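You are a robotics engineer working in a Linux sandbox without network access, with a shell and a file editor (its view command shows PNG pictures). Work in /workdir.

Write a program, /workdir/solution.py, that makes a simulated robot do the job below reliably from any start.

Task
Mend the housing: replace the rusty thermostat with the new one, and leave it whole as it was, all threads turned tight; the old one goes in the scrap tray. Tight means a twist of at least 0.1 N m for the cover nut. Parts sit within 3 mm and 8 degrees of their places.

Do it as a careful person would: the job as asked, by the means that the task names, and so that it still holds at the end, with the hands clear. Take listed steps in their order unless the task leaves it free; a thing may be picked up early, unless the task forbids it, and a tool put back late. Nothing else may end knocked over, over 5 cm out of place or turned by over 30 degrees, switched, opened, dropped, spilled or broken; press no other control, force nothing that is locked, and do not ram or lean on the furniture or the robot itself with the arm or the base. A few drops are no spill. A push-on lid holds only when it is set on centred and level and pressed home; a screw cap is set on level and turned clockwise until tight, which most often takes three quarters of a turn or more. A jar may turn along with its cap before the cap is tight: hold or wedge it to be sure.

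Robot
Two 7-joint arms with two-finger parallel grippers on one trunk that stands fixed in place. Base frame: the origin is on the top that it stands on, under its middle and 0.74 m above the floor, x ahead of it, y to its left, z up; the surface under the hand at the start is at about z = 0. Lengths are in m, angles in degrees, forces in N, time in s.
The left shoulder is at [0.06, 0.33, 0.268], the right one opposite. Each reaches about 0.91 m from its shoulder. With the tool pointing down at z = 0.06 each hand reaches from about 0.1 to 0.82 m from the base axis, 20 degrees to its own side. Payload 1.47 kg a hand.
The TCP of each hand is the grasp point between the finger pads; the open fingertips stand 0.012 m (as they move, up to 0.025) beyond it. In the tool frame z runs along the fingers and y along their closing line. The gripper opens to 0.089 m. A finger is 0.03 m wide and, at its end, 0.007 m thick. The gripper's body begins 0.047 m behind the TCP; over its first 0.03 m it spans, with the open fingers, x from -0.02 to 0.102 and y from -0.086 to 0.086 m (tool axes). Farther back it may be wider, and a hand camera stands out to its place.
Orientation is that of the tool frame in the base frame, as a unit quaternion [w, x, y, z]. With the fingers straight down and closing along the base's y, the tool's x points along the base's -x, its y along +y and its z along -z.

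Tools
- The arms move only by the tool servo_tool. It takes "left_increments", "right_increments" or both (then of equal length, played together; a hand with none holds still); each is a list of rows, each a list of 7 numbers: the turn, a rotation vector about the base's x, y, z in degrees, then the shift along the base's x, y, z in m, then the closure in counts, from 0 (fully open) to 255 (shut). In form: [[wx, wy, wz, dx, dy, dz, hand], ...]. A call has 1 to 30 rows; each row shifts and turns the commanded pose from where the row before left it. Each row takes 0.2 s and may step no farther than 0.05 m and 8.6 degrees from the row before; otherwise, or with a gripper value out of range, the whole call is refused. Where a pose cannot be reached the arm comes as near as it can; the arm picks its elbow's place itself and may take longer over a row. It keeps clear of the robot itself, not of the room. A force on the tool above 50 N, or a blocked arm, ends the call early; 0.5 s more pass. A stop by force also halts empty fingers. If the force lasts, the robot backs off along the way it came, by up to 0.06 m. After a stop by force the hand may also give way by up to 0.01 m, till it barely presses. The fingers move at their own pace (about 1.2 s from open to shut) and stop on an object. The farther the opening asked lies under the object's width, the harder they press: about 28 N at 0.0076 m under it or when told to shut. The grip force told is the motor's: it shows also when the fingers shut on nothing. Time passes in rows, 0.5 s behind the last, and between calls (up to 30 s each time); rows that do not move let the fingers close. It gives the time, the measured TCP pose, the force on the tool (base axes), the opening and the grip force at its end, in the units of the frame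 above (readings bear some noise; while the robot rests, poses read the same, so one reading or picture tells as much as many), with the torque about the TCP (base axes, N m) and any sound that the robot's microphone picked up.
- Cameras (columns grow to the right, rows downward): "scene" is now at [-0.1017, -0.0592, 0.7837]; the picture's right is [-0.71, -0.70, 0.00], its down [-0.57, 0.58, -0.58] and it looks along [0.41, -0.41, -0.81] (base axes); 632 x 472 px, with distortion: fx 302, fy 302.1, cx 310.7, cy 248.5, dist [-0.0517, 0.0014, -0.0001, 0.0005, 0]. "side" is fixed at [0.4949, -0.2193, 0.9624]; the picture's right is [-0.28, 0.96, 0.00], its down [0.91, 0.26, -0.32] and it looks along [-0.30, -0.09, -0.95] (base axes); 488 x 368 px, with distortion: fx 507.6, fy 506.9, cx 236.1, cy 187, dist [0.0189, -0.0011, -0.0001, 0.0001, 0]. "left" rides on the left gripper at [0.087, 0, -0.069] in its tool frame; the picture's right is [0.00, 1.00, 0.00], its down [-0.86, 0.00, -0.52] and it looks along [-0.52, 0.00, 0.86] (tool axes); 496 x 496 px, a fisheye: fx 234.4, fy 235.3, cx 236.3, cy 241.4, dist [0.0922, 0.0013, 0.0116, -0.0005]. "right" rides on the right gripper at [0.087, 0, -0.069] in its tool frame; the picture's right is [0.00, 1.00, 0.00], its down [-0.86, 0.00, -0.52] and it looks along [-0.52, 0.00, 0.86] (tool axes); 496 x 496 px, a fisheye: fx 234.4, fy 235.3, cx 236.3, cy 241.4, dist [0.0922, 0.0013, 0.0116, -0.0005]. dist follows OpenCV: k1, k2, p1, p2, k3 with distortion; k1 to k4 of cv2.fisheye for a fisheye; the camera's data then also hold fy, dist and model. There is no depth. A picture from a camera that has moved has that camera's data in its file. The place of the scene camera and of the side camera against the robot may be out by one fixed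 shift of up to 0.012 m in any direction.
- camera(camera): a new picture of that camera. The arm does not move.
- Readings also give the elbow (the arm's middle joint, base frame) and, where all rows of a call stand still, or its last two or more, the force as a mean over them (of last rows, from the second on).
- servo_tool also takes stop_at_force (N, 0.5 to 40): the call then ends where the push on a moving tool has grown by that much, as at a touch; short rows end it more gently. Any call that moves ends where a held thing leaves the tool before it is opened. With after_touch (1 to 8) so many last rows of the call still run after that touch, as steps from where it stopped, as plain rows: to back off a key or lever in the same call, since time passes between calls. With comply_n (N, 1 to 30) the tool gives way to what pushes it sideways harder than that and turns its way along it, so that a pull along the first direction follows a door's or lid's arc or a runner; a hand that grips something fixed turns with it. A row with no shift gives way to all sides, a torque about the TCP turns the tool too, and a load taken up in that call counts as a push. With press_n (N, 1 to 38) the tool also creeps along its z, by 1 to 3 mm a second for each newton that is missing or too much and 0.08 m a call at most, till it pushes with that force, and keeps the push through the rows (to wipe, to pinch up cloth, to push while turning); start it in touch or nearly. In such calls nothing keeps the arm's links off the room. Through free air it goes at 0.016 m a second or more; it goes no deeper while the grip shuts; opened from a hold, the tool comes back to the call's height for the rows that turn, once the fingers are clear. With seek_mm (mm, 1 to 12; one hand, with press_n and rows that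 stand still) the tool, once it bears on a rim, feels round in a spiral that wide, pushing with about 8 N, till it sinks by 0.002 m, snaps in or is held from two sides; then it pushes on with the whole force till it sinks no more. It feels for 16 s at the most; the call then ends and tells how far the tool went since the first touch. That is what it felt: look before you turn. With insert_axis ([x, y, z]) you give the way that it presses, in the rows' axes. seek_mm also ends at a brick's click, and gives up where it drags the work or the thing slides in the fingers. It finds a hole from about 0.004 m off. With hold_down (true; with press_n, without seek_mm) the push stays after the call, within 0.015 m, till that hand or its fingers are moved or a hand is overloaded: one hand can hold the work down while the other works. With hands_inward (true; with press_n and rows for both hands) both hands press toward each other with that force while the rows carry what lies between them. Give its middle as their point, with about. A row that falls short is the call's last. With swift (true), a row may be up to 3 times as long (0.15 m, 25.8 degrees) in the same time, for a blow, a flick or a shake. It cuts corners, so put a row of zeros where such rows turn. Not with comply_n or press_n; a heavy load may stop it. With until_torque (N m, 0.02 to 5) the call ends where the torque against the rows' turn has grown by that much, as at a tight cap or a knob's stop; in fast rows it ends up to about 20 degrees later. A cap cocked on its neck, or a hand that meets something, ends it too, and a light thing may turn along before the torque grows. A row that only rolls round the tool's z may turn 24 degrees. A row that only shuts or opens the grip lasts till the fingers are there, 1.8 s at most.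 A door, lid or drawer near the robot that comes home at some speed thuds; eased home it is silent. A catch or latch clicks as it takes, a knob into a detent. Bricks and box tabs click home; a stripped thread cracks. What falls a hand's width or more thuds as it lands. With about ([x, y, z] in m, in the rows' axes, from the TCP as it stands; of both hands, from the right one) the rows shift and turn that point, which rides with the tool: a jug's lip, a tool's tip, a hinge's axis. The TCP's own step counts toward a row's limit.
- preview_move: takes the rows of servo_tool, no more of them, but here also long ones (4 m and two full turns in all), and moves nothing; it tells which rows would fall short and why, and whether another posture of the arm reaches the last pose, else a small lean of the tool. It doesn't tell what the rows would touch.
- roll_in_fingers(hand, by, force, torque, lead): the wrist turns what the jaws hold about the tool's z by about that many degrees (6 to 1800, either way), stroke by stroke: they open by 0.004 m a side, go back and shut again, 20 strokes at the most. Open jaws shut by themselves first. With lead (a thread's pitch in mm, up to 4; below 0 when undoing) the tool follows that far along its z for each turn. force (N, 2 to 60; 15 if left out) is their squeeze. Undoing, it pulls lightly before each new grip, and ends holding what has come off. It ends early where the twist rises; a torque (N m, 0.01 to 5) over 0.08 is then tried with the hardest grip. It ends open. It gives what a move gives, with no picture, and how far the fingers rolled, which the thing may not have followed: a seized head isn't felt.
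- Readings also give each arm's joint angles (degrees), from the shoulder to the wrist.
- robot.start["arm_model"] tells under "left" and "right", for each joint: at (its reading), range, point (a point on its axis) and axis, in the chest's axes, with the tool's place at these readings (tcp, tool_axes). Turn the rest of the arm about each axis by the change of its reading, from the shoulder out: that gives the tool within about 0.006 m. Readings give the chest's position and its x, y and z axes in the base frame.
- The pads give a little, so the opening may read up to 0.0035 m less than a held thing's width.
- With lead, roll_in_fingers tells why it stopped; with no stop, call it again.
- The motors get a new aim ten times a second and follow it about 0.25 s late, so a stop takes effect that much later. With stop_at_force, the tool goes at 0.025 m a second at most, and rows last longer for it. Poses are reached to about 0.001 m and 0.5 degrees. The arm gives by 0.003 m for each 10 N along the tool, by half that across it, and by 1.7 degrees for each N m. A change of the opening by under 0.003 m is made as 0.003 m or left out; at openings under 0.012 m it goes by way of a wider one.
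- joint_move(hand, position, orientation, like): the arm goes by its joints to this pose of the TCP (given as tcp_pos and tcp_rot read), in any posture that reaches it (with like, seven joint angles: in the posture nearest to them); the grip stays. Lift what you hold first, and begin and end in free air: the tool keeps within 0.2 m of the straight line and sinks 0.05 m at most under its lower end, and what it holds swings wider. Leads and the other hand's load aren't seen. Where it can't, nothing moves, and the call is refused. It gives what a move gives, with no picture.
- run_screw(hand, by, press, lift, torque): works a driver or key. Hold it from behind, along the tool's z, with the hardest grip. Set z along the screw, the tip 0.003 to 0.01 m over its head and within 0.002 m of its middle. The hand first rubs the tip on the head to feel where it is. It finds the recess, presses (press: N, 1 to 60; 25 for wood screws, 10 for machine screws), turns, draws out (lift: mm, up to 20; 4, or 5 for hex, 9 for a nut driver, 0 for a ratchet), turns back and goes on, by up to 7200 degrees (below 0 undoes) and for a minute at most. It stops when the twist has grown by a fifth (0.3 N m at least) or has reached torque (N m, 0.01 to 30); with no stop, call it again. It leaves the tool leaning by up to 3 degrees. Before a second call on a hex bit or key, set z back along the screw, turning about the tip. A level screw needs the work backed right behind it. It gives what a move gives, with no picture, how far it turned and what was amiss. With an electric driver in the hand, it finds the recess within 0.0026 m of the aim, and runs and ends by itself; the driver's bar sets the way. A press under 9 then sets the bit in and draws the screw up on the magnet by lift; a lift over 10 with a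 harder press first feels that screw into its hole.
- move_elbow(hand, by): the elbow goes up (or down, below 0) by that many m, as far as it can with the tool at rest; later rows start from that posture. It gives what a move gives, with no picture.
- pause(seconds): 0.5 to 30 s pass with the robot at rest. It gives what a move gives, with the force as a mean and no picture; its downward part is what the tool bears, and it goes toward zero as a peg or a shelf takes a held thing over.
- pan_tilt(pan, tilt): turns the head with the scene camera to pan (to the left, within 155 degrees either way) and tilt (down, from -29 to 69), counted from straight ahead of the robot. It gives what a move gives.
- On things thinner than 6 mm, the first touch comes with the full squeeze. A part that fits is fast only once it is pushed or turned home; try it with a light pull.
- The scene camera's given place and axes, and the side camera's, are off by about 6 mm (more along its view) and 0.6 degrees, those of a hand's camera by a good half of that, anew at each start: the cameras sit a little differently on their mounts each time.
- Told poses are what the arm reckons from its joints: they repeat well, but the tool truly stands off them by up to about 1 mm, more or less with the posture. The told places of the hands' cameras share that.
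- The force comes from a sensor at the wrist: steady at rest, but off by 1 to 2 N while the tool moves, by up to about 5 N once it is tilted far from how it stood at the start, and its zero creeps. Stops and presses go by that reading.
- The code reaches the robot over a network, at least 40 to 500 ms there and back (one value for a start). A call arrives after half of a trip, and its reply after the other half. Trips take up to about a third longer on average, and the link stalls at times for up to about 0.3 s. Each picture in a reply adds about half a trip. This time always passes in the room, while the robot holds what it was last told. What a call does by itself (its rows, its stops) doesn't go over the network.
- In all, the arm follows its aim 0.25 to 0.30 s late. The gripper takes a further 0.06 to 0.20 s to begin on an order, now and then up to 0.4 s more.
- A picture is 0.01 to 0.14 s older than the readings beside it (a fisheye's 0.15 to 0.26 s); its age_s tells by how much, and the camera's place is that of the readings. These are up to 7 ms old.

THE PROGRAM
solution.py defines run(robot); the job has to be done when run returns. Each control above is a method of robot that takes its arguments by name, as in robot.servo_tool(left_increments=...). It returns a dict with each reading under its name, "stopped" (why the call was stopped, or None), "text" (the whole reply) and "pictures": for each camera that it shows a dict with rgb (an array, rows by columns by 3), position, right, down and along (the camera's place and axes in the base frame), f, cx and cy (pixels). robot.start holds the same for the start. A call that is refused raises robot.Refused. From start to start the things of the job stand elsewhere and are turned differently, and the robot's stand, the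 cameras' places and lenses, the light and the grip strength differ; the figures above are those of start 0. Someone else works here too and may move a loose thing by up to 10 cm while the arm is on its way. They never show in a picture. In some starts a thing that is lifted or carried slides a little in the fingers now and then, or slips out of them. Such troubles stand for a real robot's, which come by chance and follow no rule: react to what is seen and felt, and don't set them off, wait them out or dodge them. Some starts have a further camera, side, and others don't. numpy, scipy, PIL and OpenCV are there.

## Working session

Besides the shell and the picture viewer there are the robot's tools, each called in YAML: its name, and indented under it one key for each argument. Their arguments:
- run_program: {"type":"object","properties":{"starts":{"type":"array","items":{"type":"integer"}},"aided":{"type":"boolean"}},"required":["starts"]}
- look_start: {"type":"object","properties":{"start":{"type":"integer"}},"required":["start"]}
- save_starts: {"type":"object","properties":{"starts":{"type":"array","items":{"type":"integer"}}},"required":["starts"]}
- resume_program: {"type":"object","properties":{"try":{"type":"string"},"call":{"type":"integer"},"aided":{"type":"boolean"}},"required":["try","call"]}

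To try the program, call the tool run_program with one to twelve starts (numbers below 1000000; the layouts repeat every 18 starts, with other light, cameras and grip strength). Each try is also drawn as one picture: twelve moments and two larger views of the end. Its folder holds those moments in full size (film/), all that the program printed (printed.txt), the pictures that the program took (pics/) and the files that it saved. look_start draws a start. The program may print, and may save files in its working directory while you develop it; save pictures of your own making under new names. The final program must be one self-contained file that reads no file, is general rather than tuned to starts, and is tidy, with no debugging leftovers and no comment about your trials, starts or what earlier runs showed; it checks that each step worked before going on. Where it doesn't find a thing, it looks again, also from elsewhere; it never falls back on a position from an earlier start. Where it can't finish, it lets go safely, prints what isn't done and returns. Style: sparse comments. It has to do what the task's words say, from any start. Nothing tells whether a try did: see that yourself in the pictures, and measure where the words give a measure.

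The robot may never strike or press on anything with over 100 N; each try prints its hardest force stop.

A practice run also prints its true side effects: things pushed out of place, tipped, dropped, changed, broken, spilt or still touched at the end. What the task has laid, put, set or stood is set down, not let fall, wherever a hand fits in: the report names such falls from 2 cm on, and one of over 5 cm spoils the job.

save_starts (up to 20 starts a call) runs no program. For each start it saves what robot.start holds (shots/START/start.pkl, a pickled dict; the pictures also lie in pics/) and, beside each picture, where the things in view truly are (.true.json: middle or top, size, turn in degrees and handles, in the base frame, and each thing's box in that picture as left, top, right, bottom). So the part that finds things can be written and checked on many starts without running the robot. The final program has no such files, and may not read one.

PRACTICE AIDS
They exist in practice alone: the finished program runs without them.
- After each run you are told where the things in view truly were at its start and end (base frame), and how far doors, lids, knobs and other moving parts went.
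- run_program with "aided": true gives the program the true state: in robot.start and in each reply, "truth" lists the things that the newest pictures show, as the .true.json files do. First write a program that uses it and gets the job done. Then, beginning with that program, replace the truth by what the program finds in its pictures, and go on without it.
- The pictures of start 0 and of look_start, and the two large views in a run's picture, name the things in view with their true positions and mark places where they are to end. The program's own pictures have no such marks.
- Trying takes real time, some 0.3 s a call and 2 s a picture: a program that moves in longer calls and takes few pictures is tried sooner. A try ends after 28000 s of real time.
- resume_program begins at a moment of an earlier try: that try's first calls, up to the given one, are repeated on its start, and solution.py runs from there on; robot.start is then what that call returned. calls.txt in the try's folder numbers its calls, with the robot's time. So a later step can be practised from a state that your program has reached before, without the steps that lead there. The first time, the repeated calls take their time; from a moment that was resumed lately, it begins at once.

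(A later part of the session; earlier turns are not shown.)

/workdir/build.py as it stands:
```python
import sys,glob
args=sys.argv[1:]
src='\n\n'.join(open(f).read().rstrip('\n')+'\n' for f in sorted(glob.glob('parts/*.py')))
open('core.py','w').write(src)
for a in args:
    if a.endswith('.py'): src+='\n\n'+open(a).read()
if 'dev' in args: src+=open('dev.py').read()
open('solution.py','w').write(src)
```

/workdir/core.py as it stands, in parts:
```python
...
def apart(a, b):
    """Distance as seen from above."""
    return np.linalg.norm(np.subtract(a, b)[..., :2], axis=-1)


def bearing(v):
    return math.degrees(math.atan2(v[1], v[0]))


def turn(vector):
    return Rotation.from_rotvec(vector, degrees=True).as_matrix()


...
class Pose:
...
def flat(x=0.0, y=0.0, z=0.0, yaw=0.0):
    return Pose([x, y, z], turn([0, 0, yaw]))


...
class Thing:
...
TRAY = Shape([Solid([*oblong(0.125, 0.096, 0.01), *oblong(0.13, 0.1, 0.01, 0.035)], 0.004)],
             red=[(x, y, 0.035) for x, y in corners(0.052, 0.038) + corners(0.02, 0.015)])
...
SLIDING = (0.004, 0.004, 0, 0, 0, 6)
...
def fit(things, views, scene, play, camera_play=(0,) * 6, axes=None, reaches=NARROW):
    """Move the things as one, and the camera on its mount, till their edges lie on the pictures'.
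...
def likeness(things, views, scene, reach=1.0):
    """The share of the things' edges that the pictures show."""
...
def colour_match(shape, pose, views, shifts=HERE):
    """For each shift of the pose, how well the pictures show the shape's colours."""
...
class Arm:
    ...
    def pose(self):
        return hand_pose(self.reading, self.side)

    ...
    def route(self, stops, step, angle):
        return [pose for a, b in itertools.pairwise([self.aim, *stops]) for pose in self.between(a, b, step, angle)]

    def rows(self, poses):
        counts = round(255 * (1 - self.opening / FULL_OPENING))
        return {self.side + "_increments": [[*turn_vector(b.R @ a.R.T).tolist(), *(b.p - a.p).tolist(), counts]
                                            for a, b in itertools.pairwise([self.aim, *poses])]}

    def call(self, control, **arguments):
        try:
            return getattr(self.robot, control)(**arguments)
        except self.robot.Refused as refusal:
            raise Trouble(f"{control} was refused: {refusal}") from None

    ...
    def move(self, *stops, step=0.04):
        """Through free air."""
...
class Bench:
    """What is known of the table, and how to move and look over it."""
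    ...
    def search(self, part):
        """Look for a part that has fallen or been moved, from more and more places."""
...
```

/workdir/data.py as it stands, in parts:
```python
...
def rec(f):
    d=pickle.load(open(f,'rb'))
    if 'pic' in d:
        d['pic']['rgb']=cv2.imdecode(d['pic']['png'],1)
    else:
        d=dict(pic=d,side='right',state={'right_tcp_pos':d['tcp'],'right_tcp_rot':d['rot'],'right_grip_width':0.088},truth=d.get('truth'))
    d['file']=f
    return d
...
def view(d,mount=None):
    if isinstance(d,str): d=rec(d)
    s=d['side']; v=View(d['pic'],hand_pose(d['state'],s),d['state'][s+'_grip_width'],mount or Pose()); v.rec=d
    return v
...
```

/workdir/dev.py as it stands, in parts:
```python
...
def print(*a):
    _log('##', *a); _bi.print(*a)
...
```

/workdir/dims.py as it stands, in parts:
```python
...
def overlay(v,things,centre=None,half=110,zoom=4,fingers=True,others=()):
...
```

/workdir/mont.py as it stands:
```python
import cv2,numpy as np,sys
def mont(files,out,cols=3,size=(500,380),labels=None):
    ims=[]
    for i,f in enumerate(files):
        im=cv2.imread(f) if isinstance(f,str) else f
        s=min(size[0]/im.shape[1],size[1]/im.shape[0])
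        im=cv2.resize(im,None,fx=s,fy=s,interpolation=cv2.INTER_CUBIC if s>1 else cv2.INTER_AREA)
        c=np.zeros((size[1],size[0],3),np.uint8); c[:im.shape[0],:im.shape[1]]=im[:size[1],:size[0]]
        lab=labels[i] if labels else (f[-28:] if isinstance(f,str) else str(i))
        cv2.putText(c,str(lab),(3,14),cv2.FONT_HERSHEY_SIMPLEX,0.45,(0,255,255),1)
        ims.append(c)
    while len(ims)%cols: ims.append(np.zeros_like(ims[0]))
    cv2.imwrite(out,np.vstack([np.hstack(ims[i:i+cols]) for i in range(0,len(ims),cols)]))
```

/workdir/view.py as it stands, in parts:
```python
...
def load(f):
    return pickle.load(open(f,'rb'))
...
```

```bash
cd /workdir && for s in 14 2; do echo == $s; grep '^>>\|^##\|^REAL\|fall short' runs/016_start$s/log.txt | cut -c1-230 | awk '!/fall short/ || (++n%6==1)' | tail -42; done
```

```text
== 14
>> found [(array([ 0.21, -0.17,  0.  ]), 90.0, np.float64(0.69)), (array([ 0.52, -0.22,  0.  ]), -86.6, np.float64(0.73)), (array([ 0.21, -0.37,  0.  ]), 59.5, np.float64(0.64)), (array([ 0.22, -0.01,  0.  ]), -0.2, np.float64(0.7
>> STEP take a nut off
32 preview left left hand would fall short: row 2, 3, 4, 5 (row 2: the arm would meet the other arm; short by 0.0 m and 24.0 degrees; another posture of the arm reaches the last pose)
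46 preview left left hand would fall short: row 8 (row 8: the arm would meet the other arm; short by 0.106 m and 0.0 degrees; another posture of the arm reaches the last pose)
>> locate nut [ 210.51 -218.14   98.5 ] yaw 119.553 tilt 0.0 moved [ 0.15  0.07 -0.  ] alike 0.586 col [0.67]
>> nut on stud [-47.93  -0.15  92.  ] -0.48
>> hold nut 0.626 0.577 [ 0.03 -0.   -0.27] [ 0.   -1.19  0.2 ]
>> park 0 49
>> lower nut [0. 0. 0.] 0.402 [0.39 0.16 0.4 ]
>> locate nut [ 321.5  -179.68    6.5 ] yaw -149.227 tilt 0.0 moved [1.5  0.32 0.  ] alike 0.649 col [0.72]
>> STEP take a nut off
>> locate nut [ 210.23 -121.98   98.5 ] yaw -1.048 tilt 0.0 moved [-0.01  0.37 -0.  ] alike 0.609 col [0.68]
>> nut on stud [48.37  0.01 92.  ] -1.106
>> hold nut 0.486 0.445 [-0.02 -0.01 -1.2 ] [0.   2.21 0.02]
>> park 0 49
>> lower nut [0. 0. 0.] 0.1 [0.55 0.02 0.1 ]
>> locate nut [ 321.36 -121.31    6.5 ] yaw 119.537 tilt 0.0 moved [ 1.36 -1.31  0.  ] alike 0.657 col [0.71]
>> STEP take the cover off
>> locate cover [ 210.64 -170.03   93.  ] yaw 89.798 tilt 0.0 moved [0.3  0.22 0.  ] alike 0.608 col [0.73]
>> hold cover 0.644 0.607 [-0.09 -0.    0.12] [-0.17  0.29  0.59]
>> park 8 370
>> lower cover [0. 0. 0.] 0.301 [ 0.09 -0.39  0.3 ]
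>> locate cover [350.5   89.48  31.  ] yaw 120.157 tilt 0.0 moved [ 0.5  -0.52  0.  ] alike 0.594 col [0.78]
>> STEP see how the rusty thermostat sits
>> locate rusty thermostat [ 210.3  -170.17   57.  ] yaw -179.869 tilt 0.0 moved [-0.    0.11 -0.  ] alike 0.6 col [0.83]
>> STEP scrap the rusty thermostat
262 preview left left hand would fall short: row 4, 6, 7 (row 4: the arm is stretched; short by 0.009 m and 3.0 degrees; no clear posture reaches the last pose from here; it does with the
>> locate rusty thermostat [ 210.49 -170.04   57.  ] yaw 179.778 tilt 0.0 moved [ 0.19  0.13 -0.  ] alike 0.693 col [0.7]
>> hold rusty thermostat 0.762 0.746 [-0.05 -0.   -0.31] [-0.13  1.12 -0.61]
>> lower rusty thermostat [0. 0. 0.] 0.203 [ 0.28 -0.78  0.2 ]
>> locate rusty thermostat [ 206.66 -368.44   28.  ] yaw 119.573 tilt 0.0 moved [ 0.08 -0.8  -0.  ] alike 0.648 col [0.76]
>> TROUBLE the scrap tray is nowhere to be seen
>> TROUBLE the left hand finds no way
>> TROUBLE the left hand finds no way
## Stopped: the left hand finds no way
REAL 498 CPU 14
== 2
238 preview right right hand would fall short: row 4, 5, 6 (row 4: the arm would meet the other arm; short by 0.083 m and 28.0 degrees; no clear posture reaches the last pose from here; it
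244 preview right right hand would fall short: row 4, 5, 6 (row 4: the arm would meet the other arm; short by 0.06 m and 6.0 degrees; no clear posture reaches the last pose from here; it d
250 preview right right hand would fall short: row 4, 5, 6 (row 4: the arm would meet the other arm; short by 0.068 m and 7.0 degrees; no clear posture reaches the last pose from here; it 
>> hold cover 0.663 0.519 [-0.39  0.    0.95] [-0.07 -0.12  1.04]
>> park 6 374
>> lower cover [0. 0. 0.] 1.154 [-0.29 -0.12  1.15]
>> locate cover [ 379.16 -269.71   31.  ] yaw 29.685 tilt 0.0 moved [-0.84  0.29  0.  ] alike 0.731 col [0.75]
>> STEP see how the rusty thermostat sits
>> locate rusty thermostat [260.48 -19.96  57.  ] yaw -179.427 tilt 0.0 moved [-0.1  -0.35 -0.  ] alike 0.64 col [0.93]
>> STEP scrap the rusty thermostat
294 preview left left hand would fall short: row 4, 5 (row 4: the arm would meet the other arm; short by 0.03 m and 16.0 degrees; another posture of the arm reaches the last pose)
>> locate rusty thermostat [259.53 -19.9   57.  ] yaw -179.61 tilt 0.0 moved [-0.95  0.06 -0.  ] alike 0.638 col [0.88]
>> hold rusty thermostat 0.668 0.638 [ 0.12 -0.    0.7 ] [-0.   -1.67 -0.35]
316 preview left left hand would fall short: row 2, 3 (row 2: the arm would meet the other arm; short by 0.021 m and 22.0 degrees; no clear posture reaches the last pose from here; it doe
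322 preview left left hand would fall short: row 2, 3, 4, 5 (row 2: the arm would meet the other arm; short by 0.007 m and 29.0 degrees; no clear posture reaches the last pose from here; 
328 preview left left hand would fall short: row 2, 3, 4 (row 2: the arm would meet the other arm; short by 0.004 m and 8.0 degrees; no clear posture reaches the last pose from here; it d
334 preview left left hand would fall short: row 2, 3, 4, 5, 6, 7 (row 2: the arm would meet the other arm; short by 0.004 m and 30.0 degrees; no clear posture reaches the last pose from 
>> TROUBLE no hand can take the rusty thermostat there
343 preview left left hand would fall short: row 2, 3 (row 2: the arm would meet the other arm; short by 0.103 m and 25.0 degrees; another posture of the arm reaches the last pose)
>> hold rusty thermostat 0.73 0.707 [0.24 0.   0.48] [-0.   -1.54 -0.35]
>> park 1 148
>> lower rusty thermostat [0. 0. 0.] -0.2 [-0.08 -0.48 -0.2 ]
>> locate rusty thermostat [ 140.08 -119.81   24.  ] yaw 119.069 tilt 0.0 moved [0.08 0.19 0.  ] alike 0.698 col [0.76]
365 preview left left hand would fall short: row 3, 4 (row 3: the arm would meet the other arm; short by 0.06 m and 29.0 degrees; no clear posture reaches the last pose from here; it does
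371 preview left left hand would fall short: row 2, 3, 4 (row 2: the arm would meet the other arm; short by 0.018 m and 8.0 degrees; no clear posture reaches the last pose from here; it d
377 preview left left hand would fall short: row 4, 5, 6 (row 4: the arm would meet the other arm; short by 0.024 m and 28.0 degrees; no clear posture reaches the last pose from here; it 
383 preview left left hand would fall short: row 4, 5, 6 (row 4: the arm would meet the other arm; short by 0.027 m and 31.0 degrees; no clear posture reaches the last pose from here; it 
>> locate rusty thermostat [ 140.16 -119.87   24.  ] yaw 119.024 tilt 0.0 moved [ 0.08 -0.07  0.  ] alike 0.714 col [0.65]
>> TROUBLE the left hand finds no way
>> hold rusty thermostat 0.793 0.763 [-0.11 -0.   -0.23] [-0.08  1.05 -0.38]
>> park 0 101
>> lower rusty thermostat [0. 0. 0.] 0.3 [ 0.2  -0.11  0.3 ]
>> locate rusty thermostat [ 139.73 -120.28   24.  ] yaw 89.896 tilt 0.0 moved [-0.27 -0.28  0.  ] alike 0.745 col [0.42]
420 preview left left hand would fall short: row 3, 4 (row 3: the arm would meet the other arm; short by 0.055 m and 12.0 degrees; no clear posture reaches the last pose from here; it doe
426 preview left left hand would fall short: row 2, 3, 4 (row 2: the arm would meet the other arm; short by 0.01 m and 5.0 degrees; no clear posture reaches the last pose from here; it do
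432 preview left left hand would fall short: row 3, 4, 5 (row 3: the arm would meet the other arm; short by 0.018 m and 16.0 degrees; no clear posture reaches the last pose from here; it 
438 preview left left hand would fall short: row 4, 5, 6 (row 4: the arm would meet the other arm; short by 0.016 m and 18.0 degrees; no clear posture reaches the last pose from here; it 
445 preview left left hand would fall short: row 3, 4 (row 3: the arm would meet the other arm; short by 0.038 m and 8.0 degrees; no clear posture reaches the last pose from here; it does
>> locate rusty thermostat [ 139.56 -120.37   24.  ] yaw 89.479 tilt 0.0 moved [-0.17 -0.08  0.  ] alike 0.766 col [0.51]
>> TROUBLE the left hand finds no way
## Stopped: the left hand finds no way
REAL 618 CPU 18
```

```bash
cd /workdir && grep -n '' runs/016_start2/log.txt | sed -n '/STEP scrap/,/^[0-9]*:320 /p' | cut -c1-250; ls runs/016_start2 | head -5; head -3 runs/016_start2/calls.txt | cut -c1-600
```

```text
361:>> STEP scrap the rusty thermostat
362:277 preview right every row is in reach
363:278 servo r n27 g0  t 402.1 [0.2997, -0.5796, 0.3798] yaw 134.8 tilt 0.3 F [0.4, 0.3, 0.2] Tz 0.02 w 0.0886 0.1 j [-26, -26, -15, 116, -6, 90, 6] 
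364:279 servo l n1 g0  t 403.0 [0.2999, 0.5804, 0.3798] yaw -135.1 tilt 0.3 F [0.7, -0.1, -0.1] Tz 0.0 w 0.0889 0.0 j [-11, -28, -26, 115, -12, 90, 11] 
365:280 preview left every row is in reach
366:281 servo l n30 g0  t 409.7 [0.26, -0.0192, 0.3076] yaw 9.5 tilt 0.3 F [0.7, 0.3, 0.1] Tz 0.01 w 0.0889 0.1 j [51, -15, 8, 119, 2, 76, -112] 
367:282 servo l n4 g0  t 411.1 [0.2597, -0.0193, 0.16] yaw 9.6 tilt 0.3 F [0.7, 0.1, -0.1] Tz 0.0 w 0.0889 0.0 j [50, -8, 10, 137, 1, 50, -111] 
368:283 pause r  {'seconds': 0.5} t 412.2 [0.2994, -0.5799, 0.3797] yaw 135.0 tilt 0.3 F [0.3, 0.4, 0.3] Tz 0.02 w 0.0886 0.0 j [-26, -26, -15, 116, -6, 90, 6] 
369:284 camera left
370:285 preview left every row is in reach
371:286 servo l n16 g0  t 416.4 [0.2597, -0.0192, 0.1597] yaw 120.0 tilt 0.2 F [0.7, -0.3, 0.0] Tz 0.01 w 0.0889 0.0 j [42, -8, 18, 137, 3, 50, -2] 
372:287 pause r  {'seconds': 0.5} t 417.5 [0.2994, -0.5798, 0.3797] yaw 135.0 tilt 0.3 F [0.2, 0.4, 0.1] Tz 0.02 w 0.0886 0.0 j [-26, -26, -15, 116, -6, 90, 6] 
373:288 camera left
374:289 preview left every row is in reach
375:290 servo l n16 g0  t 421.6 [0.2599, -0.0191, 0.1599] yaw -130.2 tilt 0.0 F [0.4, -0.1, 0.0] Tz 0.0 w 0.0889 0.1 j [37, -8, 23, 137, 4, 50, 107] 
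376:291 pause r  {'seconds': 0.5} t 422.7 [0.2994, -0.5798, 0.3797] yaw 135.0 tilt 0.3 F [0.2, 0.2, 0.1] Tz 0.02 w 0.0886 0.0 j [-26, -26, -15, 116, -6, 90, 6] 
377:292 camera left
378:293 preview left every row is in reach
379:294 preview left left hand would fall short: row 4, 5 (row 4: the arm would meet the other arm; short by 0.03 m and 16.0 degrees; another posture of the arm reaches the last pose)
380:295 preview left left hand would fall short: row 6, 7, 8 (row 6: the arm would meet the other arm; short by 0.081 m and 0.0 degrees; another posture of the arm reaches the last pose)
381:296 preview left left hand would fall short: row 5, 6 (row 5: the arm would meet the other arm; short by 0.026 m and 17.0 degrees; another posture of the arm reaches the last pose)
382:297 preview left left hand would fall short: row 7, 8, 9 (row 7: the arm would meet the other arm; short by 0.059 m and 0.0 degrees; another posture of the arm reaches the last pose)
383:298 preview left every row is in reach
384:299 move_ l  {'by': 0.2} t 424.9 [0.2599, -0.0191, 0.1599] yaw -130.3 tilt 0.0 F [0.2, 0.2, -0.2] Tz 0.0 w 0.0889 0.1 j [37, -8, 23, 137, 4, 50, 107] left hand out of reach, approached as far as the arm can: row 1
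385:300 servo l n1 g189  t 426.7 [0.2599, -0.0191, 0.1598] yaw -130.3 tilt 0.0 F [0.3, 0.2, 0.0] Tz 0.0 w 0.023 0.2 j [37, -8, 23, 137, 4, 50, 107] 
386:301 preview left every row is in reach
387:302 servo l n8 g189  t 429.0 [0.2606, -0.0192, 0.1412] yaw -179.3 tilt 0.1 F [0.1, 0.3, -0.2] Tz 0.01 w 0.023 0.0 j [40, -6, 20, 139, 3, 47, 59] 
388:303 pause r  {'seconds': 0.5} t 430.1 [0.2994, -0.5798, 0.3797] yaw 135.0 tilt 0.3 F [0.4, 0.3, 0.5] Tz 0.02 w 0.0886 0.0 j [-26, -26, -15, 116, -6, 90, 6] 
389:304 camera left
390:>> locate rusty thermostat [259.53 -19.9   57.  ] yaw -179.61 tilt 0.0 moved [-0.95  0.06 -0.  ] alike 0.638 col [0.88]
391:305 servo l n1 g189  t 431.3 [0.2596, -0.0196, 0.1201] yaw -179.8 tilt 0.1 F [0.4, 0.3, 0.1] Tz 0.01 w 0.023 0.0 j [40, -4, 20, 140, 2, 43, 59] 
392:306 servo l n10 g189 {'stop_at_force': 5} t 434.0 [0.2599, -0.02, 0.0908] yaw -179.8 tilt 0.0 F [0.5, -0.3, 0.9] Tz 0.0 w 0.023 0.2 j [40, 1, 21, 142, 0, 38, 61] 
393:307 servo l n1 g255  t 435.2 [0.2599, -0.0199, 0.0912] yaw -179.7 tilt 0.0 F [0.1, 0.9, 1.8] Tz -0.01 w 0.0119 27.9 j [40, 1, 21, 142, 0, 38, 61] 
394:308 servo l n17 g255 {'stop_at_force': 12} t 439.2 [0.2595, -0.0203, 0.1405] yaw -179.7 tilt 0.1 F [0.4, 0.1, -1.1] Tz 0.0 w 0.0119 27.7 j [40, -6, 21, 139, 3, 47, 58] 
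395:      T old (0.26, -0.02, 0.106) -90.0 0
396:309 preview left every row is in reach
397:310 servo l n9 g255  t 442.0 [0.1936, -0.2171, 0.1104] yaw 146.9 tilt 0.5 F [0.5, 0.0, -0.9] Tz 0.0 w 0.0119 27.9 j [54, 27, 25, 104, -14, 52, 52] 
398:      T old (0.194, -0.218, 0.076) -123.0 0
399:311 pause r  {'seconds': 0.5} t 443.1 [0.2994, -0.5798, 0.3797] yaw 135.0 tilt 0.3 F [0.2, 0.2, 0.5] Tz 0.02 w 0.0886 0.0 j [-26, -26, -15, 116, -6, 90, 6] 
400:      T old (0.194, -0.218, 0.077) -123.0 0
401:312 camera left
402:      T old (0.194, -0.218, 0.076) -123.0 0
403:>> hold rusty thermostat 0.668 0.638 [ 0.12 -0.    0.7 ] [-0.   -1.67 -0.35]
404:313 preview left every row is in reach
405:314 preview left left hand would fall short: row 2, 3, 4 (row 2: the arm would meet the other arm; short by 0.01 m and 21.0 degrees; no clear posture reaches the last pose from here; it d
406:      T old (0.194, -0.217, 0.076) -123.0 0
407:315 preview left left hand would fall short: row 5, 6, 7 (row 5: the arm would meet the other arm; short by 0.059 m and 0.0 degrees; no clear posture reaches the last pose from here; it d
408:316 preview left left hand would fall short: row 2, 3 (row 2: the arm would meet the other arm; short by 0.021 m and 22.0 degrees; no clear posture reaches the last pose from here; it doe
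409:317 preview left left hand would fall short: row 4, 5, 6 (row 4: the arm would meet the other arm; short by 0.041 m and 0.0 degrees; no clear posture reaches the last pose from here; it d
410:318 preview left left hand would fall short: row 2, 3, 4, 5 (row 2: the arm would meet the other arm; short by 0.006 m and 20.0 degrees; no clear posture reaches the last pose from here; 
411:319 preview left left hand would fall short: row 6, 7, 8 (row 6: the arm would meet the other arm; short by 0.039 m and 0.0 degrees; no clear posture reaches the last pose from here; it d
412:      T old (0.194, -0.218, 0.076) -123.0 0
413:320 preview left left hand would fall short: row 2 (row 2: the arm would meet the other arm; short by 0.015 m and 0.0 degrees; no clear posture reaches the last pose from here; it does wi
calls.txt
film
film.png
log.txt
p007.pkl
1 0.1 s preview_move
2 6.7 s servo_tool
3 6.8 s preview_move
```

View /workdir/runs/016_start2/film.png

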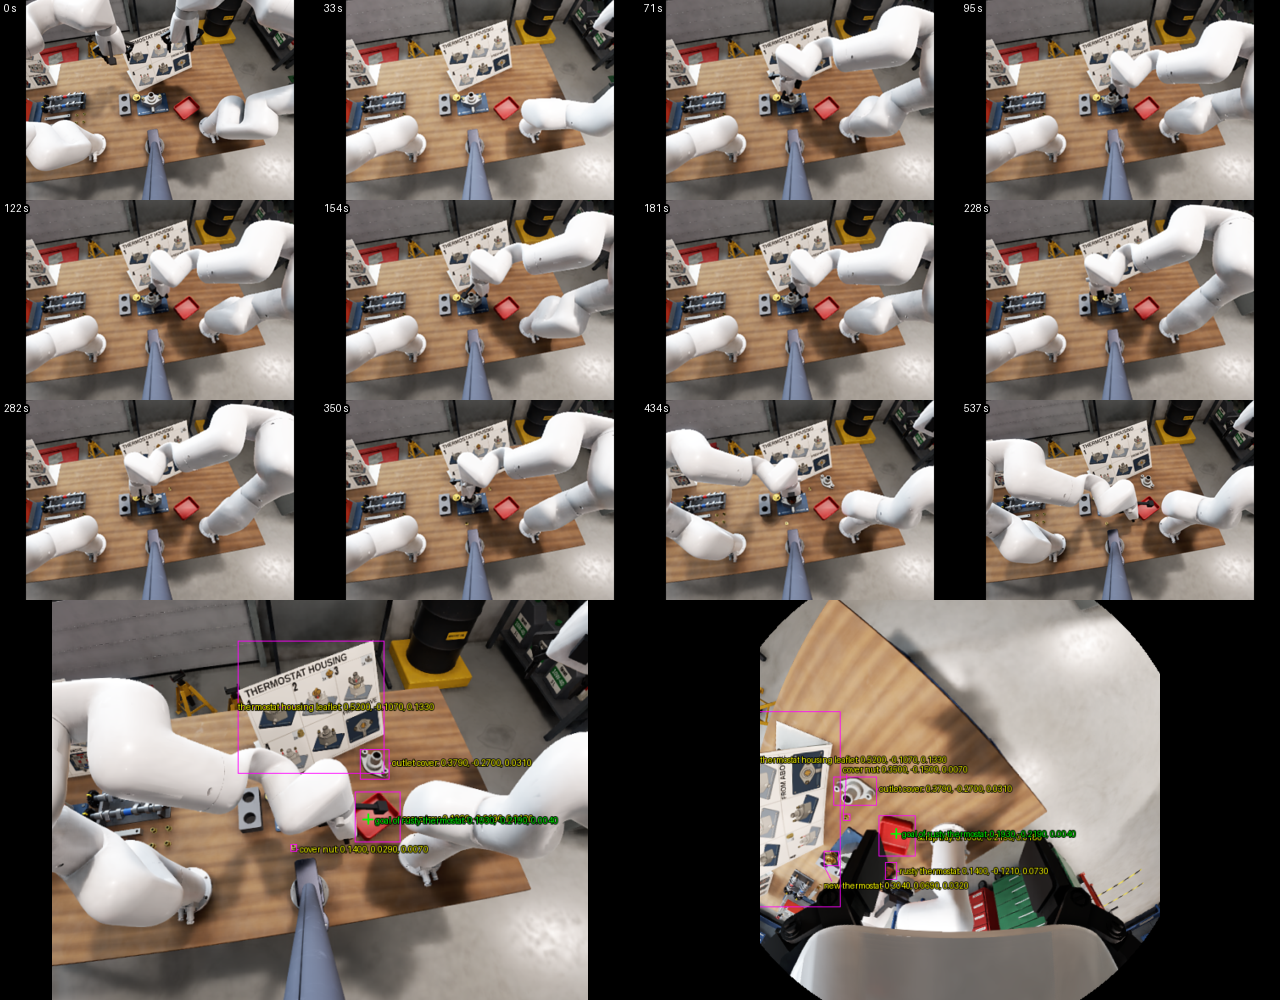

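```bash
cd /workdir
cat > exp_keep.py <<'E'
import pickle,re
def run(robot):
    b=Bench(robot); L,R=b.arms
    k=round(robot.start['left_tcp_pos'][1],4)
    import os
    variant=int(re.search(r'start(\d+)',os.getcwd()).group(1)) if re.search(r'start(\d+)',os.getcwd()) else None
    keys={-0.0234:0}
    variant=VAR.get(k,0)
    arm,other=(L,R) if variant<2 else (R,L)
    if variant%2:
        for a in (L,R): a.rest=flat(0.25,0.67*a.outward,0.38,-120*a.outward)
    L.move(L.rest); R.move(R.rest)
    o=arm.outward
    def headed(p,h): return flat(*p,bearing(np.array(p)-arm.shoulder)+180+h)
    arm.move(headed((0.28,0.08*o,0.34),0))
    out=[]
    def probe(kind,centre,ang,z,h,rs):
        d=turn([0,0,ang*o])[:,0]
        ps=[headed(np.array([*centre,z])+r*d,h) for r in rs]
        pre=arm.route([headed(arm.aim.p,h),ps[0]],0.2,80)
        rep=arm.call('preview_move',**arm.rows((pre+ps)[:30]))
        t=rep['text']
        m=re.search(r'row (\d+): ([^;]*)',t)
        i=int(m.group(1))-1-len(pre) if m else None
        out.append((kind,ang,z,h,None if i is None else (rs[i] if i>=0 else 9),m.group(2) if m else '', t[:200]))
    for z in (0.05,0.14,0.28):
        for h in range(-150,151,30):
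            for ang in (90,60,30,0):
                probe('other',other.shoulder[:2],ang,z,h,np.arange(0.3 if ang>0 else 0.21,0.08,-0.01))
            if variant%2==0:
                for ang in (60,0,-60):
                    probe('trunk',(0,0),ang,z,h,np.arange(0.2 if ang==0 else 0.14,-0.03,-0.01))
            else:
                probe('own',arm.shoulder[:2],-40,z,h,np.arange(0.3,0.08,-0.01))
    for z in (0.03,0.06,0.1,0.15,0.2,0.25,0.3,0.34,0.38):
        probe('far',arm.shoulder[:2],-40,z,0,np.arange(0.54,0.76,0.01))
    pickle.dump(dict(variant=variant,out=out,elbow=other.reading[other.side+'_elbow']),open('keep.pkl','wb'))
E
python3 - <<'E'
import pickle
d={round(pickle.load(open(f'shots/{s}/start.pkl','rb'))['left_tcp_pos'][1],4):i for i,s in enumerate((1,2,3,4))}
print(d)
open('exp_keep.py','a').write(f'VAR={d}\n')
E
python3 build.py exp_keep.py; cat data.py | head -60; cat dims.py | head -40
```

```text
{0.1205: 0, 0.1099: 1, 0.0732: 2, 0.0931: 3}
import pickle,glob,cv2,numpy as np
from core import *
def rec(f):
    d=pickle.load(open(f,'rb'))
    if 'pic' in d:
        d['pic']['rgb']=cv2.imdecode(d['pic']['png'],1)
    else:
        d=dict(pic=d,side='right',state={'right_tcp_pos':d['tcp'],'right_tcp_rot':d['rot'],'right_grip_width':0.088},truth=d.get('truth'))
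    d['file']=f
    return d
def tr(d,name):
    return [t for t in d['truth'] or [] if t['name']==name]
def view(d,mount=None):
    if isinstance(d,str): d=rec(d)
    s=d['side']; v=View(d['pic'],hand_pose(d['state'],s),d['state'][s+'_grip_width'],mount or Pose()); v.rec=d
    return v
def plane(v,origin,ax,ay,half=(0.1,0.1),res=0.00025,grid=0.01):
    a=np.arange(-half[0],half[0],res); b=np.arange(-half[1],half[1],res)
    P=np.array(origin)+a[None,:,None]*np.array(ax)+b[:,None,None]*np.array(ay)
    uv=v.project(P).astype(np.float32)
    im=cv2.remap(v.picture['rgb'],uv[...,0],uv[...,1],cv2.INTER_CUBIC)[...,::-1].copy()
    if grid:
        for i in range(-30,31):
            for j in range(-30,31):
                x,y=int(round((i*grid+half[0])/res)),int(round((j*grid+half[1])/res))
                cv2.circle(im,(x,y),2 if i%5==0 and j%5==0 else 1,(0,0,255) if i==0 or j==0 else (0,255,0),-1)
    return im
from core import *
import core, functools
D=dict(pl=.19,pw=.13,pr=.008,ph=.008,bx=.085,by=.055,br=.0058,bh=.012,R=.0345,r=.012,H=.062,rec=.0275,bore=.0225,seat=.059,st=.101,sr=.004,
 spr=.0095,spl=.06,spz=.03,
 cf=.010,cb=.010,cbh=.030,cd=.025,cdh=.026,cp=.015,cbead=.016,cbz=.056,ct=.062,cbore=.012,chole=.005,
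 tb=.0155,tf0=.026,tf1=.029,tr=.0265,tri=.0235,td=.014,tdh=.034,tbl=.026,tbw=.012,tt=.048,tbl0=.036,
 nf=.0085,nfh=.003,nr=.0075,nh=.013,nhole=.004,
 rl=.12,rw=.06,rh=.03,rx=.03,rr=.0165,
 yl=.13,yw=.10,yr=.012,yh=.035,ybl=.125,ybw=.095)
D.update(pl=.19,pw=.1295,pr=.007,bx=.0845,by=.0543,br=.005,R=.035,r=.0118,cf=.0095,cd=.026,cdh=.028,cp=.016,cbore=.0123,nf=.0083,nhole=.0042,spr=.009)
D.update(tf0=.0265,tf1=.029,tr=.0269,tri=.0236,td=.015,tdh=.031,tbl=.0265,tbl0=.033,tt=.048,rec=.028,lw=.42,lf=-.0965,lt=.04,lh=.265,l0=0.)
STUD=.048
def make(**k):
    d=type('d',(),{**D,**k})
    fl=np.vstack([ring(d.R),ring(d.r,STUD),ring(d.r,-STUD)])
    side=ring(d.spr)[:,[0,2,1]]+[0,0,d.spz]
    return dict(
    housing=lambda:Shape([prism(oblong(d.pl,d.pw,d.pr),0,d.ph,.004),prism(fl,d.ph,d.H),Solid(np.vstack([side,side-[0,d.spl,0]]))]+[prism(ring(d.br,x,y,sides=18),d.ph,d.bh) for x,y in corners(d.bx,d.by)]+[prism(ring(d.sr,x,sides=18),d.H,d.st) for x in(STUD,-STUD)],[(0,0,d.H,d.rec)]),
    cover=lambda:Shape([prism(fl,0,d.cf),prism(ring(d.cd),d.cf,d.cdh),prism(ring(d.cp),d.cdh,d.ct)]+[prism(ring(d.cb,x),d.cf,d.cbh) for x in(STUD,-STUD)],[(0,0,d.ct,d.cbore),(STUD,0,d.cbh,d.chole),(-STUD,0,d.cbh,d.chole)]),
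    stat=lambda:Shape([prism(ring(d.tb),0,d.tf0),prism(ring(d.tr),d.tf0,d.tf1),prism(ring(d.td),d.tf1,d.tdh),Solid(np.vstack([oblong(d.tbl,d.tbw)+d.tt*UP,oblong(d.tbl0,d.tbw)+d.tf1*UP]))],[(0,0,d.tf1,d.tri)]),
    nut=lambda:Shape([prism(ring(d.nf,sides=24),0,d.nfh),prism(ring(d.nr,sides=6),d.nfh,d.nh,.0015)],[(0,0,d.nh,d.nhole)]),
    leaf=lambda:Shape([Solid(np.array([(x,y+k,z) for x in(-d.lw/2,d.lw/2) for y,z in((d.lf,d.l0),(d.lt,d.lh)) for k in(0,.002)]),.008)]),
    rack=lambda:Shape([prism(oblong(d.rl,d.rw),0,d.rh,.004)],[(x,0,d.rh,d.rr) for x in(d.rx,-d.rx)]),
    tray=lambda:Shape([Solid(np.vstack([oblong(d.ybl,d.ybw,d.yr),oblong(d.yl,d.yw,d.yr)+d.yh*UP]),.004)]))
def overlay(v,things,centre=None,half=110,zoom=4,fingers=True,others=()):
    c=v.project(things[0].pose.p+[0,0,.03] if centre is None else np.array(centre))
    M=np.array([[-zoom,0,zoom*(half+c[0])],[0,-zoom,zoom*(half+c[1])]],float)
    im=cv2.warpAffine(v.picture['rgb'],M,(int(2*half*zoom),)*2,flags=cv2.INTER_CUBIC)[...,::-1].copy()
    for t in list(things)+([v.fingers] if fingers else []):
        P,_=t.outline(v.pose.p)
        P=P[v.sees(P,list(things)+list(others))]
        for u in v.project(P)@M[:,:2].T+M[:,2]:
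            cv2.circle(im,(int(u[0]*4),int(u[1]*4)),4,(255,0,255) if t is v.fingers else (0,255,0),-1,cv2.LINE_AA,2)
    return im
```

run_program:
  starts: [1,2,3,4]
  aided: true

```text
start 1: the program ran to its end; ended at 44 s after 243 calls; force stops 0; side effects: none; picture: runs/017_start1/film.png
truly, at the start (base frame, m): new thermostat middle [0.329, 0.091, 0.025], turned 167.0 degrees; outlet cover middle [0.26, -0.02, 0.093], turned -90.0 degrees; cover nut middle [0.26, 0.028, 0.099], turned -90.0 degrees; cover nut middle [0.26, -0.068, 0.099], turned -90.0 degrees; rusty thermostat middle [0.26, -0.02, 0.057], turned -90.0 degrees; stat scrap top [0.209, -0.229, 0.004], turned -92.0 degrees; thermostat housing leaflet middle [0.497, 0.053, 0.133], turned -84.0 degrees; scrap tray middle [0.209, -0.229, 0.018], turned -92.0 degrees
truly, at the end (base frame, m): new thermostat middle [0.329, 0.091, 0.025], turned 167.0 degrees; outlet cover middle [0.26, -0.02, 0.093], turned -90.0 degrees; cover nut middle [0.26, 0.028, 0.099], turned -90.0 degrees; cover nut middle [0.26, -0.068, 0.099], turned -90.0 degrees; rusty thermostat middle [0.26, -0.02, 0.057], turned -90.0 degrees; stat scrap top [0.209, -0.229, 0.004], turned -92.0 degrees; thermostat housing leaflet middle [0.497, 0.053, 0.133], turned -84.0 degrees

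start 2: the program ran to its end; ended at 36 s after 177 calls; force stops 0; side effects: none; picture: runs/017_start2/film.png
truly, at the start (base frame, m): new thermostat middle [0.304, 0.069, 0.032], turned 136.0 degrees; outlet cover middle [0.26, -0.02, 0.093], turned -90.0 degrees; cover nut middle [0.26, 0.028, 0.099], turned -90.0 degrees; cover nut middle [0.26, -0.068, 0.099], turned -90.0 degrees; rusty thermostat middle [0.26, -0.02, 0.057], turned -90.0 degrees; stat scrap top [0.193, -0.219, 0.004], turned -63.0 degrees; thermostat housing leaflet middle [0.52, -0.107, 0.133], turned -70.0 degrees; scrap tray middle [0.193, -0.219, 0.018], turned -63.0 degrees; flange nut middle [0.257, 0.401, 0.007], turned -90.0 degrees; flange nut middle [0.207, 0.401, 0.007], turned -90.0 degrees
truly, at the end (base frame, m): new thermostat middle [0.304, 0.069, 0.032], turned 136.0 degrees; outlet cover middle [0.26, -0.02, 0.093], turned -90.0 degrees; cover nut middle [0.26, 0.028, 0.099], turned -90.0 degrees; cover nut middle [0.26, -0.068, 0.099], turned -90.0 degrees; rusty thermostat middle [0.26, -0.02, 0.057], turned -90.0 degrees; stat scrap top [0.193, -0.219, 0.004], turned -63.0 degrees; thermostat housing leaflet middle [0.52, -0.107, 0.133], turned -70.0 degrees

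start 3: the program ran to its end; ended at 45 s after 243 calls; force stops 0; side effects: none; picture: runs/017_start3/film.png
truly, at the start (base frame, m): new thermostat middle [0.16, -0.114, 0.024], turned -55.0 degrees; outlet cover middle [0.26, -0.02, 0.093], turned -90.0 degrees; cover nut middle [0.26, 0.028, 0.099], turned -90.0 degrees; cover nut middle [0.26, -0.068, 0.099], turned -90.0 degrees; rusty thermostat middle [0.26, -0.02, 0.057], turned -90.0 degrees; stat scrap top [0.316, -0.254, 0.004], turned -83.0 degrees; thermostat housing leaflet middle [0.55, 0.035, 0.133], turned -79.0 degrees; scrap tray middle [0.316, -0.254, 0.018], turned -83.0 degrees
truly, at the end (base frame, m): new thermostat middle [0.16, -0.114, 0.024], turned -55.0 degrees; outlet cover middle [0.26, -0.02, 0.093], turned -90.0 degrees; cover nut middle [0.26, 0.028, 0.099], turned -90.0 degrees; cover nut middle [0.26, -0.068, 0.099], turned -90.0 degrees; rusty thermostat middle [0.26, -0.02, 0.057], turned -90.0 degrees; stat scrap top [0.316, -0.254, 0.004], turned -83.0 degrees; blue banded camshaft middle [0.319, 0.52, 0.033], turned -90.0 degrees; red banded camshaft middle [0.383, 0.52, 0.033], turned -90.0 degrees; scrap tray middle [0.316, -0.254, 0.018], turned -83.0 degrees; bearing bridge middle [0.257, 0.563, 0.009], turned 0.0 degrees; bearing bridge middle [0.207, 0.563, 0.009], turned 0.0 degrees; thermostat housing leaflet middle [0.55, 0.035, 0.133], turned -79.0 degrees; flange nut middle [0.257, 0.447, 0.007], turned -90.0 degrees; flange nut middle [0.207, 0.447, 0.007], turned -90.0 degrees; flange nut middle [0.257, 0.401, 0.007], turned -90.0 degrees; flange nut middle [0.207, 0.401, 0.007], turned -90.0 degrees

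start 4: the program ran to its end; ended at 50 s after 177 calls; force stops 0; side effects: none; picture: runs/017_start4/film.png
truly, at the start (base frame, m): new thermostat middle [0.356, -0.112, 0.024], turned 65.0 degrees; outlet cover middle [0.26, -0.02, 0.093], turned -90.0 degrees; cover nut middle [0.26, 0.028, 0.099], turned -90.0 degrees; cover nut middle [0.26, -0.068, 0.099], turned -90.0 degrees; rusty thermostat middle [0.26, -0.02, 0.057], turned -90.0 degrees; stat scrap top [0.131, -0.089, 0.004], turned -97.0 degrees; thermostat housing leaflet middle [0.563, 0.074, 0.133], turned -86.0 degrees; scrap tray middle [0.131, -0.089, 0.018], turned -97.0 degrees
truly, at the end (base frame, m): new thermostat middle [0.356, -0.112, 0.024], turned 65.0 degrees; outlet cover middle [0.26, -0.02, 0.093], turned -90.0 degrees; cover nut middle [0.26, 0.028, 0.099], turned -90.0 degrees; cover nut middle [0.26, -0.068, 0.099], turned -90.0 degrees; rusty thermostat middle [0.26, -0.02, 0.057], turned -90.0 degrees; stat scrap top [0.131, -0.089, 0.004], turned -97.0 degrees; scrap tray middle [0.131, -0.089, 0.018], turned -97.0 degrees; blue banded camshaft middle [0.319, 0.52, 0.033], turned -90.0 degrees; bearing bridge middle [0.257, 0.563, 0.009], turned 0.0 degrees; bearing bridge middle [0.207, 0.563, 0.009], turned 0.0 degrees; red banded camshaft middle [0.383, 0.52, 0.033], turned -90.0 degrees; thermostat housing leaflet middle [0.563, 0.074, 0.133], turned -86.0 degrees; flange nut middle [0.257, 0.447, 0.007], turned -90.0 degrees; flange nut middle [0.207, 0.447, 0.007], turned -90.0 degrees
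```

```bash
cd /workdir && python3 - <<'E'
import pickle,collections
for s in (1,2,3,4):
    d=pickle.load(open(f'runs/017_start{s}/keep.pkl','rb'))
    print('variant',d['variant'],d['elbow'], collections.Counter((o[0],o[5][:40]) for o in d['out']))
    rows=collections.OrderedDict()
    for k,ang,z,h,r,why,t in d['out']:
        rows.setdefault((k,ang,z) if k!='far' else k,[]).append('  - ' if r is None else '%3d%s'%(round(r*100) if r<5 else 99, 'o' if 'other' in why else 's' if 'stretch' in why else 'j' if 'joint' in why else 'b'))
    for k in sorted(rows,key=str):
        if s<=2 or (k!='far' and k[2]==0.14): print('%-24s'%str(k),''.join(rows[k]))
E
```

```text
variant 0 [-0.0551, -0.3641, 0.5399] Counter({('trunk', "the arm would meet the robot's body"): 95, ('other', 'the arm would meet the other arm'): 84, ('other', "the arm would meet the robot's body"): 37, ('other', 'the arm is stretched'): 11, ('far', 'the arm is stretched'): 9, ('trunk', 'the arm would meet the other arm'): 4})
('other', 0, 0.05)        12o 17b 17b 12b 15b 15b 12b 12b 12b 12b 15b
('other', 0, 0.14)        11o 16o 16o 12o 14o 15o 11o 12o 12o 12o 14o
('other', 0, 0.28)        99s 99s 99s 99s 99s 99s 99s 99s 99s 99s 99s
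('other', 30, 0.05)       15b 13b 16b 17b 12b 14b 15b 13b 12b 12b 11b
('other', 30, 0.14)       14o 15o 16o 16o 12o 14o 14o 13o 13o 13o 12o
('other', 30, 0.28)       12o 13o 14o 10o 12o 13o 12o 10o  9o 10o 12o
('other', 60, 0.05)       14o 14o 14o 16b 17b 14o 14o 14o 14o 14o 15o
('other', 60, 0.14)       16o 16o 18o 20o 17o 16o 15o 15o 16o 16o 16o
('other', 60, 0.28)       17o 15o 17o 18o 14o 16o 17o 15o 13o 12o 14o
('other', 90, 0.05)       99b 99b 99b 99b 99b 99b 99b 17o 99b 99b 99b
('other', 90, 0.14)       18o 99b 99b 18o 99b 22o 19o 18o 18o 18o 99b
('other', 90, 0.28)       17o 20o 20o 18o 22o 21o 18o 20o 20o 18o 16o
('trunk', -60, 0.05)      12b  8b 10b 10b 10b  7b  6b  7b 10b 11b 10b
('trunk', -60, 0.14)       9b  9b  4b  7b 99o 99o  4b  5b  4b  7b  8b
('trunk', -60, 0.28)       1b  7b  4b  0b 99o 13o  1b -1b  0b  0b  5b
('trunk', 0, 0.05)         9b  7b 11b  8b 10b 10b  9b  7b  6b  8b 10b
('trunk', 0, 0.14)         5b  3b  9b  2b  5b  7b  5b  2b  4b  3b  5b
('trunk', 0, 0.28)         2b  0b  5b  1b  0b  3b  2b -2b  0b  0b  0b
('trunk', 60, 0.05)       10b 10b 10b  8b 12b  7b 10b 10b 10b  8b  6b
('trunk', 60, 0.14)        6b  8b  6b  8b 10b  4b  6b  8b  6b  5b  5b
('trunk', 60, 0.28)        5b  3b  2b  7b  0b  2b  5b  3b  1b  1b  0b
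far                       73s 73s 73s 72s 71s 69s 67s 65s 62s
variant 1 [-0.0219, -0.35, 0.553] Counter({('other', 'the arm would meet the other arm'): 91, ('other', "the arm would meet the robot's body"): 30, ('own', "the arm would meet the robot's body"): 21, ('other', 'the arm is stretched'): 11, ('far', 'the arm is stretched'): 9, ('own', 'joint 4 at its end (1 is at the shoulder'): 8, ('own', 'joint 2, 4 at its end (1 is at the shoul'): 2, ('own', 'joint 4, 7 at its end (1 is at the shoul'): 1, ('own', ''): 1})
('other', 0, 0.05)        13o 17b 17b 12o 15b 15b 12b 12b 12b 12b 15b
('other', 0, 0.14)        12o 15o 16o 12o 14o 14o 11o 11o 11o 11o 14o
('other', 0, 0.28)        99s 99s 99s 99s 99s 99s 99s 99s 99s 99s 99s
('other', 30, 0.05)       15b 13o 16b 17b 12o 14b 15b 13b 12o 12o 12o
('other', 30, 0.14)       14o 17o 17o 16o 13o 13o 14o 13o 14o 14o 13o
('other', 30, 0.28)       13o 16o 17o 12o 13o 14o 13o 11o 11o 12o 13o
('other', 60, 0.05)       16o 16o 16o 16o 17b 16o 16o 16o 16o 16o 16o
('other', 60, 0.14)       17o 17o 18o 22o 19o 17o 17o 17o 17o 18o 18o
('other', 60, 0.28)       19o 17o 18o 21o 18o 18o 19o 17o 15o 15o 15o
('other', 90, 0.05)       99b 99b 99b 99b 99b 99b 99b 17o 99b 99b 99b
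('other', 90, 0.14)       19o 99b 99b 18o 99b 22o 20o 18o 19o 18o 99b
('other', 90, 0.28)       17o 20o 21o 19o 23o 23o 18o 20o 21o 19o 18o
('own', -40, 0.05)        17j 17j 17j 17j 16j 16j 16j 16j 17j 17j 19j
('own', -40, 0.14)        14b 12b 15b 12b 11b 12b 12b 13b 15b 12b 14b
('own', -40, 0.28)        10b 12b 12b 11b 10b  -  10b 11b 12b 11b  9b
far                       73s 73s 73s 72s 71s 69s 67s 65s 62s
variant 2 [-0.0261, 0.3159, 0.553] Counter({('other', 'the arm would meet the other arm'): 96, ('trunk', "the arm would meet the robot's body"): 91, ('other', "the arm would meet the robot's body"): 25, ('other', 'the arm is stretched'): 11, ('far', 'the arm is stretched'): 9, ('trunk', 'the arm would meet the other arm'): 8})
('other', 0, 0.14)        14o 11o 12o 12o 12o 15o 14o 12o 16o 16o 14o
('other', 30, 0.14)       14o 14o 15o 15o 14o 14o 14o 16o 19o 18o 14o
('other', 60, 0.14)       19o 19o 18o 18o 18o 18o 21o 22o 17o 18o 18o
('other', 90, 0.14)       99b 19o 19o 18o 21o 21o 99b 18o 99b 99b 18o
('trunk', -60, 0.14)       7b  7b  4b  5b  4b 99o 99o  7b  4b  9b  9b
('trunk', 0, 0.14)         5b  3b  4b  2b  5b  7b  5b  2b  9b  3b  5b
('trunk', 60, 0.14)        5b  5b  6b  8b  6b  4b 10b  8b  6b  8b  6b
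variant 3 [-0.0099, 0.3411, 0.5571] Counter({('other', 'the arm would meet the other arm'): 97, ('other', "the arm would meet the robot's body"): 24, ('own', "the arm would meet the robot's body"): 21, ('other', 'the arm is stretched'): 11, ('far', 'the arm is stretched'): 9, ('own', 'joint 2, 4 at its end (1 is at the shoul'): 6, ('own', 'joint 4 at its end (1 is at the shoulder'): 4, ('own', 'joint 4, 7 at its end (1 is at the shoul'): 1, ('own', ''): 1})
('other', 0, 0.14)        14o 11o 12o 12o 12o 14o 14o 12o 16o 16o 13o
('other', 30, 0.14)       13o 14o 15o 15o 14o 13o 14o 16o 19o 18o 14o
('other', 60, 0.14)       18o 18o 18o 17o 18o 18o 20o 22o 17o 18o 17o
('other', 90, 0.14)       99b 18o 19o 18o 21o 22o 99b 18o 99b 99b 18o
('own', -40, 0.14)        14b 12b 15b 13b 12b 12b 11b 12b 15b 13b 14b
```

```bash
cd /workdir
cat > wv.py <<'E'
from data import *
from dims import overlay
from mont import mont
import core
def wview(f):
    """view with the mount and world known to the program when it was taken"""
    d=rec(f); w=d['world']; v=view(d,Pose(*w['mount']))
    v.things=[Thing(getattr(core,n),Pose(p,R)) for n,p,R,l in w['things']]
    for t,(n,p,R,l) in zip(v.things,w['things']): t.name=n; t.held=l
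    v.get=lambda n:[t for t in v.things if t.name==n]
    return v
def P(run,s,n): return f'runs/{run:03d}_start{s}/p{n:03d}.pkl'
def allp(run,s): return sorted(glob.glob(f'runs/{run:03d}_start{s}/p*.pkl'),key=lambda f:int(f.split('/p')[-1][:-4]))
E
grep -n 'camera\|TROUBLE' runs/016_start14/log.txt | tail -9; python3 - <<'E'
from wv import *
ims=[];L=[]
for s in (0,1,2,14):
    for f in allp(16,s):
        v=wview(f); t=v.get('TRAY')
        if t and apart(t[0].pose.p,v.hand.p)<0.03:
            t=t[0]; sc=[x for x in v.things if x is not t]
            l=likeness([t],[v],sc); c=colour_match(TRAY,t.pose,[v])
            ims.append(overlay(v,[t],half=200,zoom=1.2,others=sc)); 
            l2=fit([t],[v],sc,SLIDING)
            L.append(f'{s} {f[-7:-4]} {l:.2f} {l2:.2f} c{c[0]:.2f}')
print(L); mont(ims[:12],'tmp/m.png',4,400,L[:12])
E
```

```text
325:250 camera left
332:255 camera left
336:259 camera left
348:269 camera left
360:278 camera left
372:285 camera left
374:>> TROUBLE the scrap tray is nowhere to be seen
380:>> TROUBLE the left hand finds no way
386:>> TROUBLE the left hand finds no way
['0 249 0.31 0.71 c0.71', '0 257 0.64 0.69 c0.66', '1 297 0.41 0.68 c0.68', '1 306 0.69 0.71 c0.43', '1 310 0.55 0.58 c0.61', '1 316 0.67 0.70 c0.63', '2 312 0.44 0.77 c0.56', '14 278 0.57 0.65 c0.57', '14 285 0.66 0.67 c0.45']Traceback (most recent call last):
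  File "<stdin>", line 12, in <module>
  File "/workdir/mont.py", line 6, in mont
    s=min(size[0]/im.shape[1],size[1]/im.shape[0])
          ~~~~^^^
TypeError: 'int' object is not subscriptable
```

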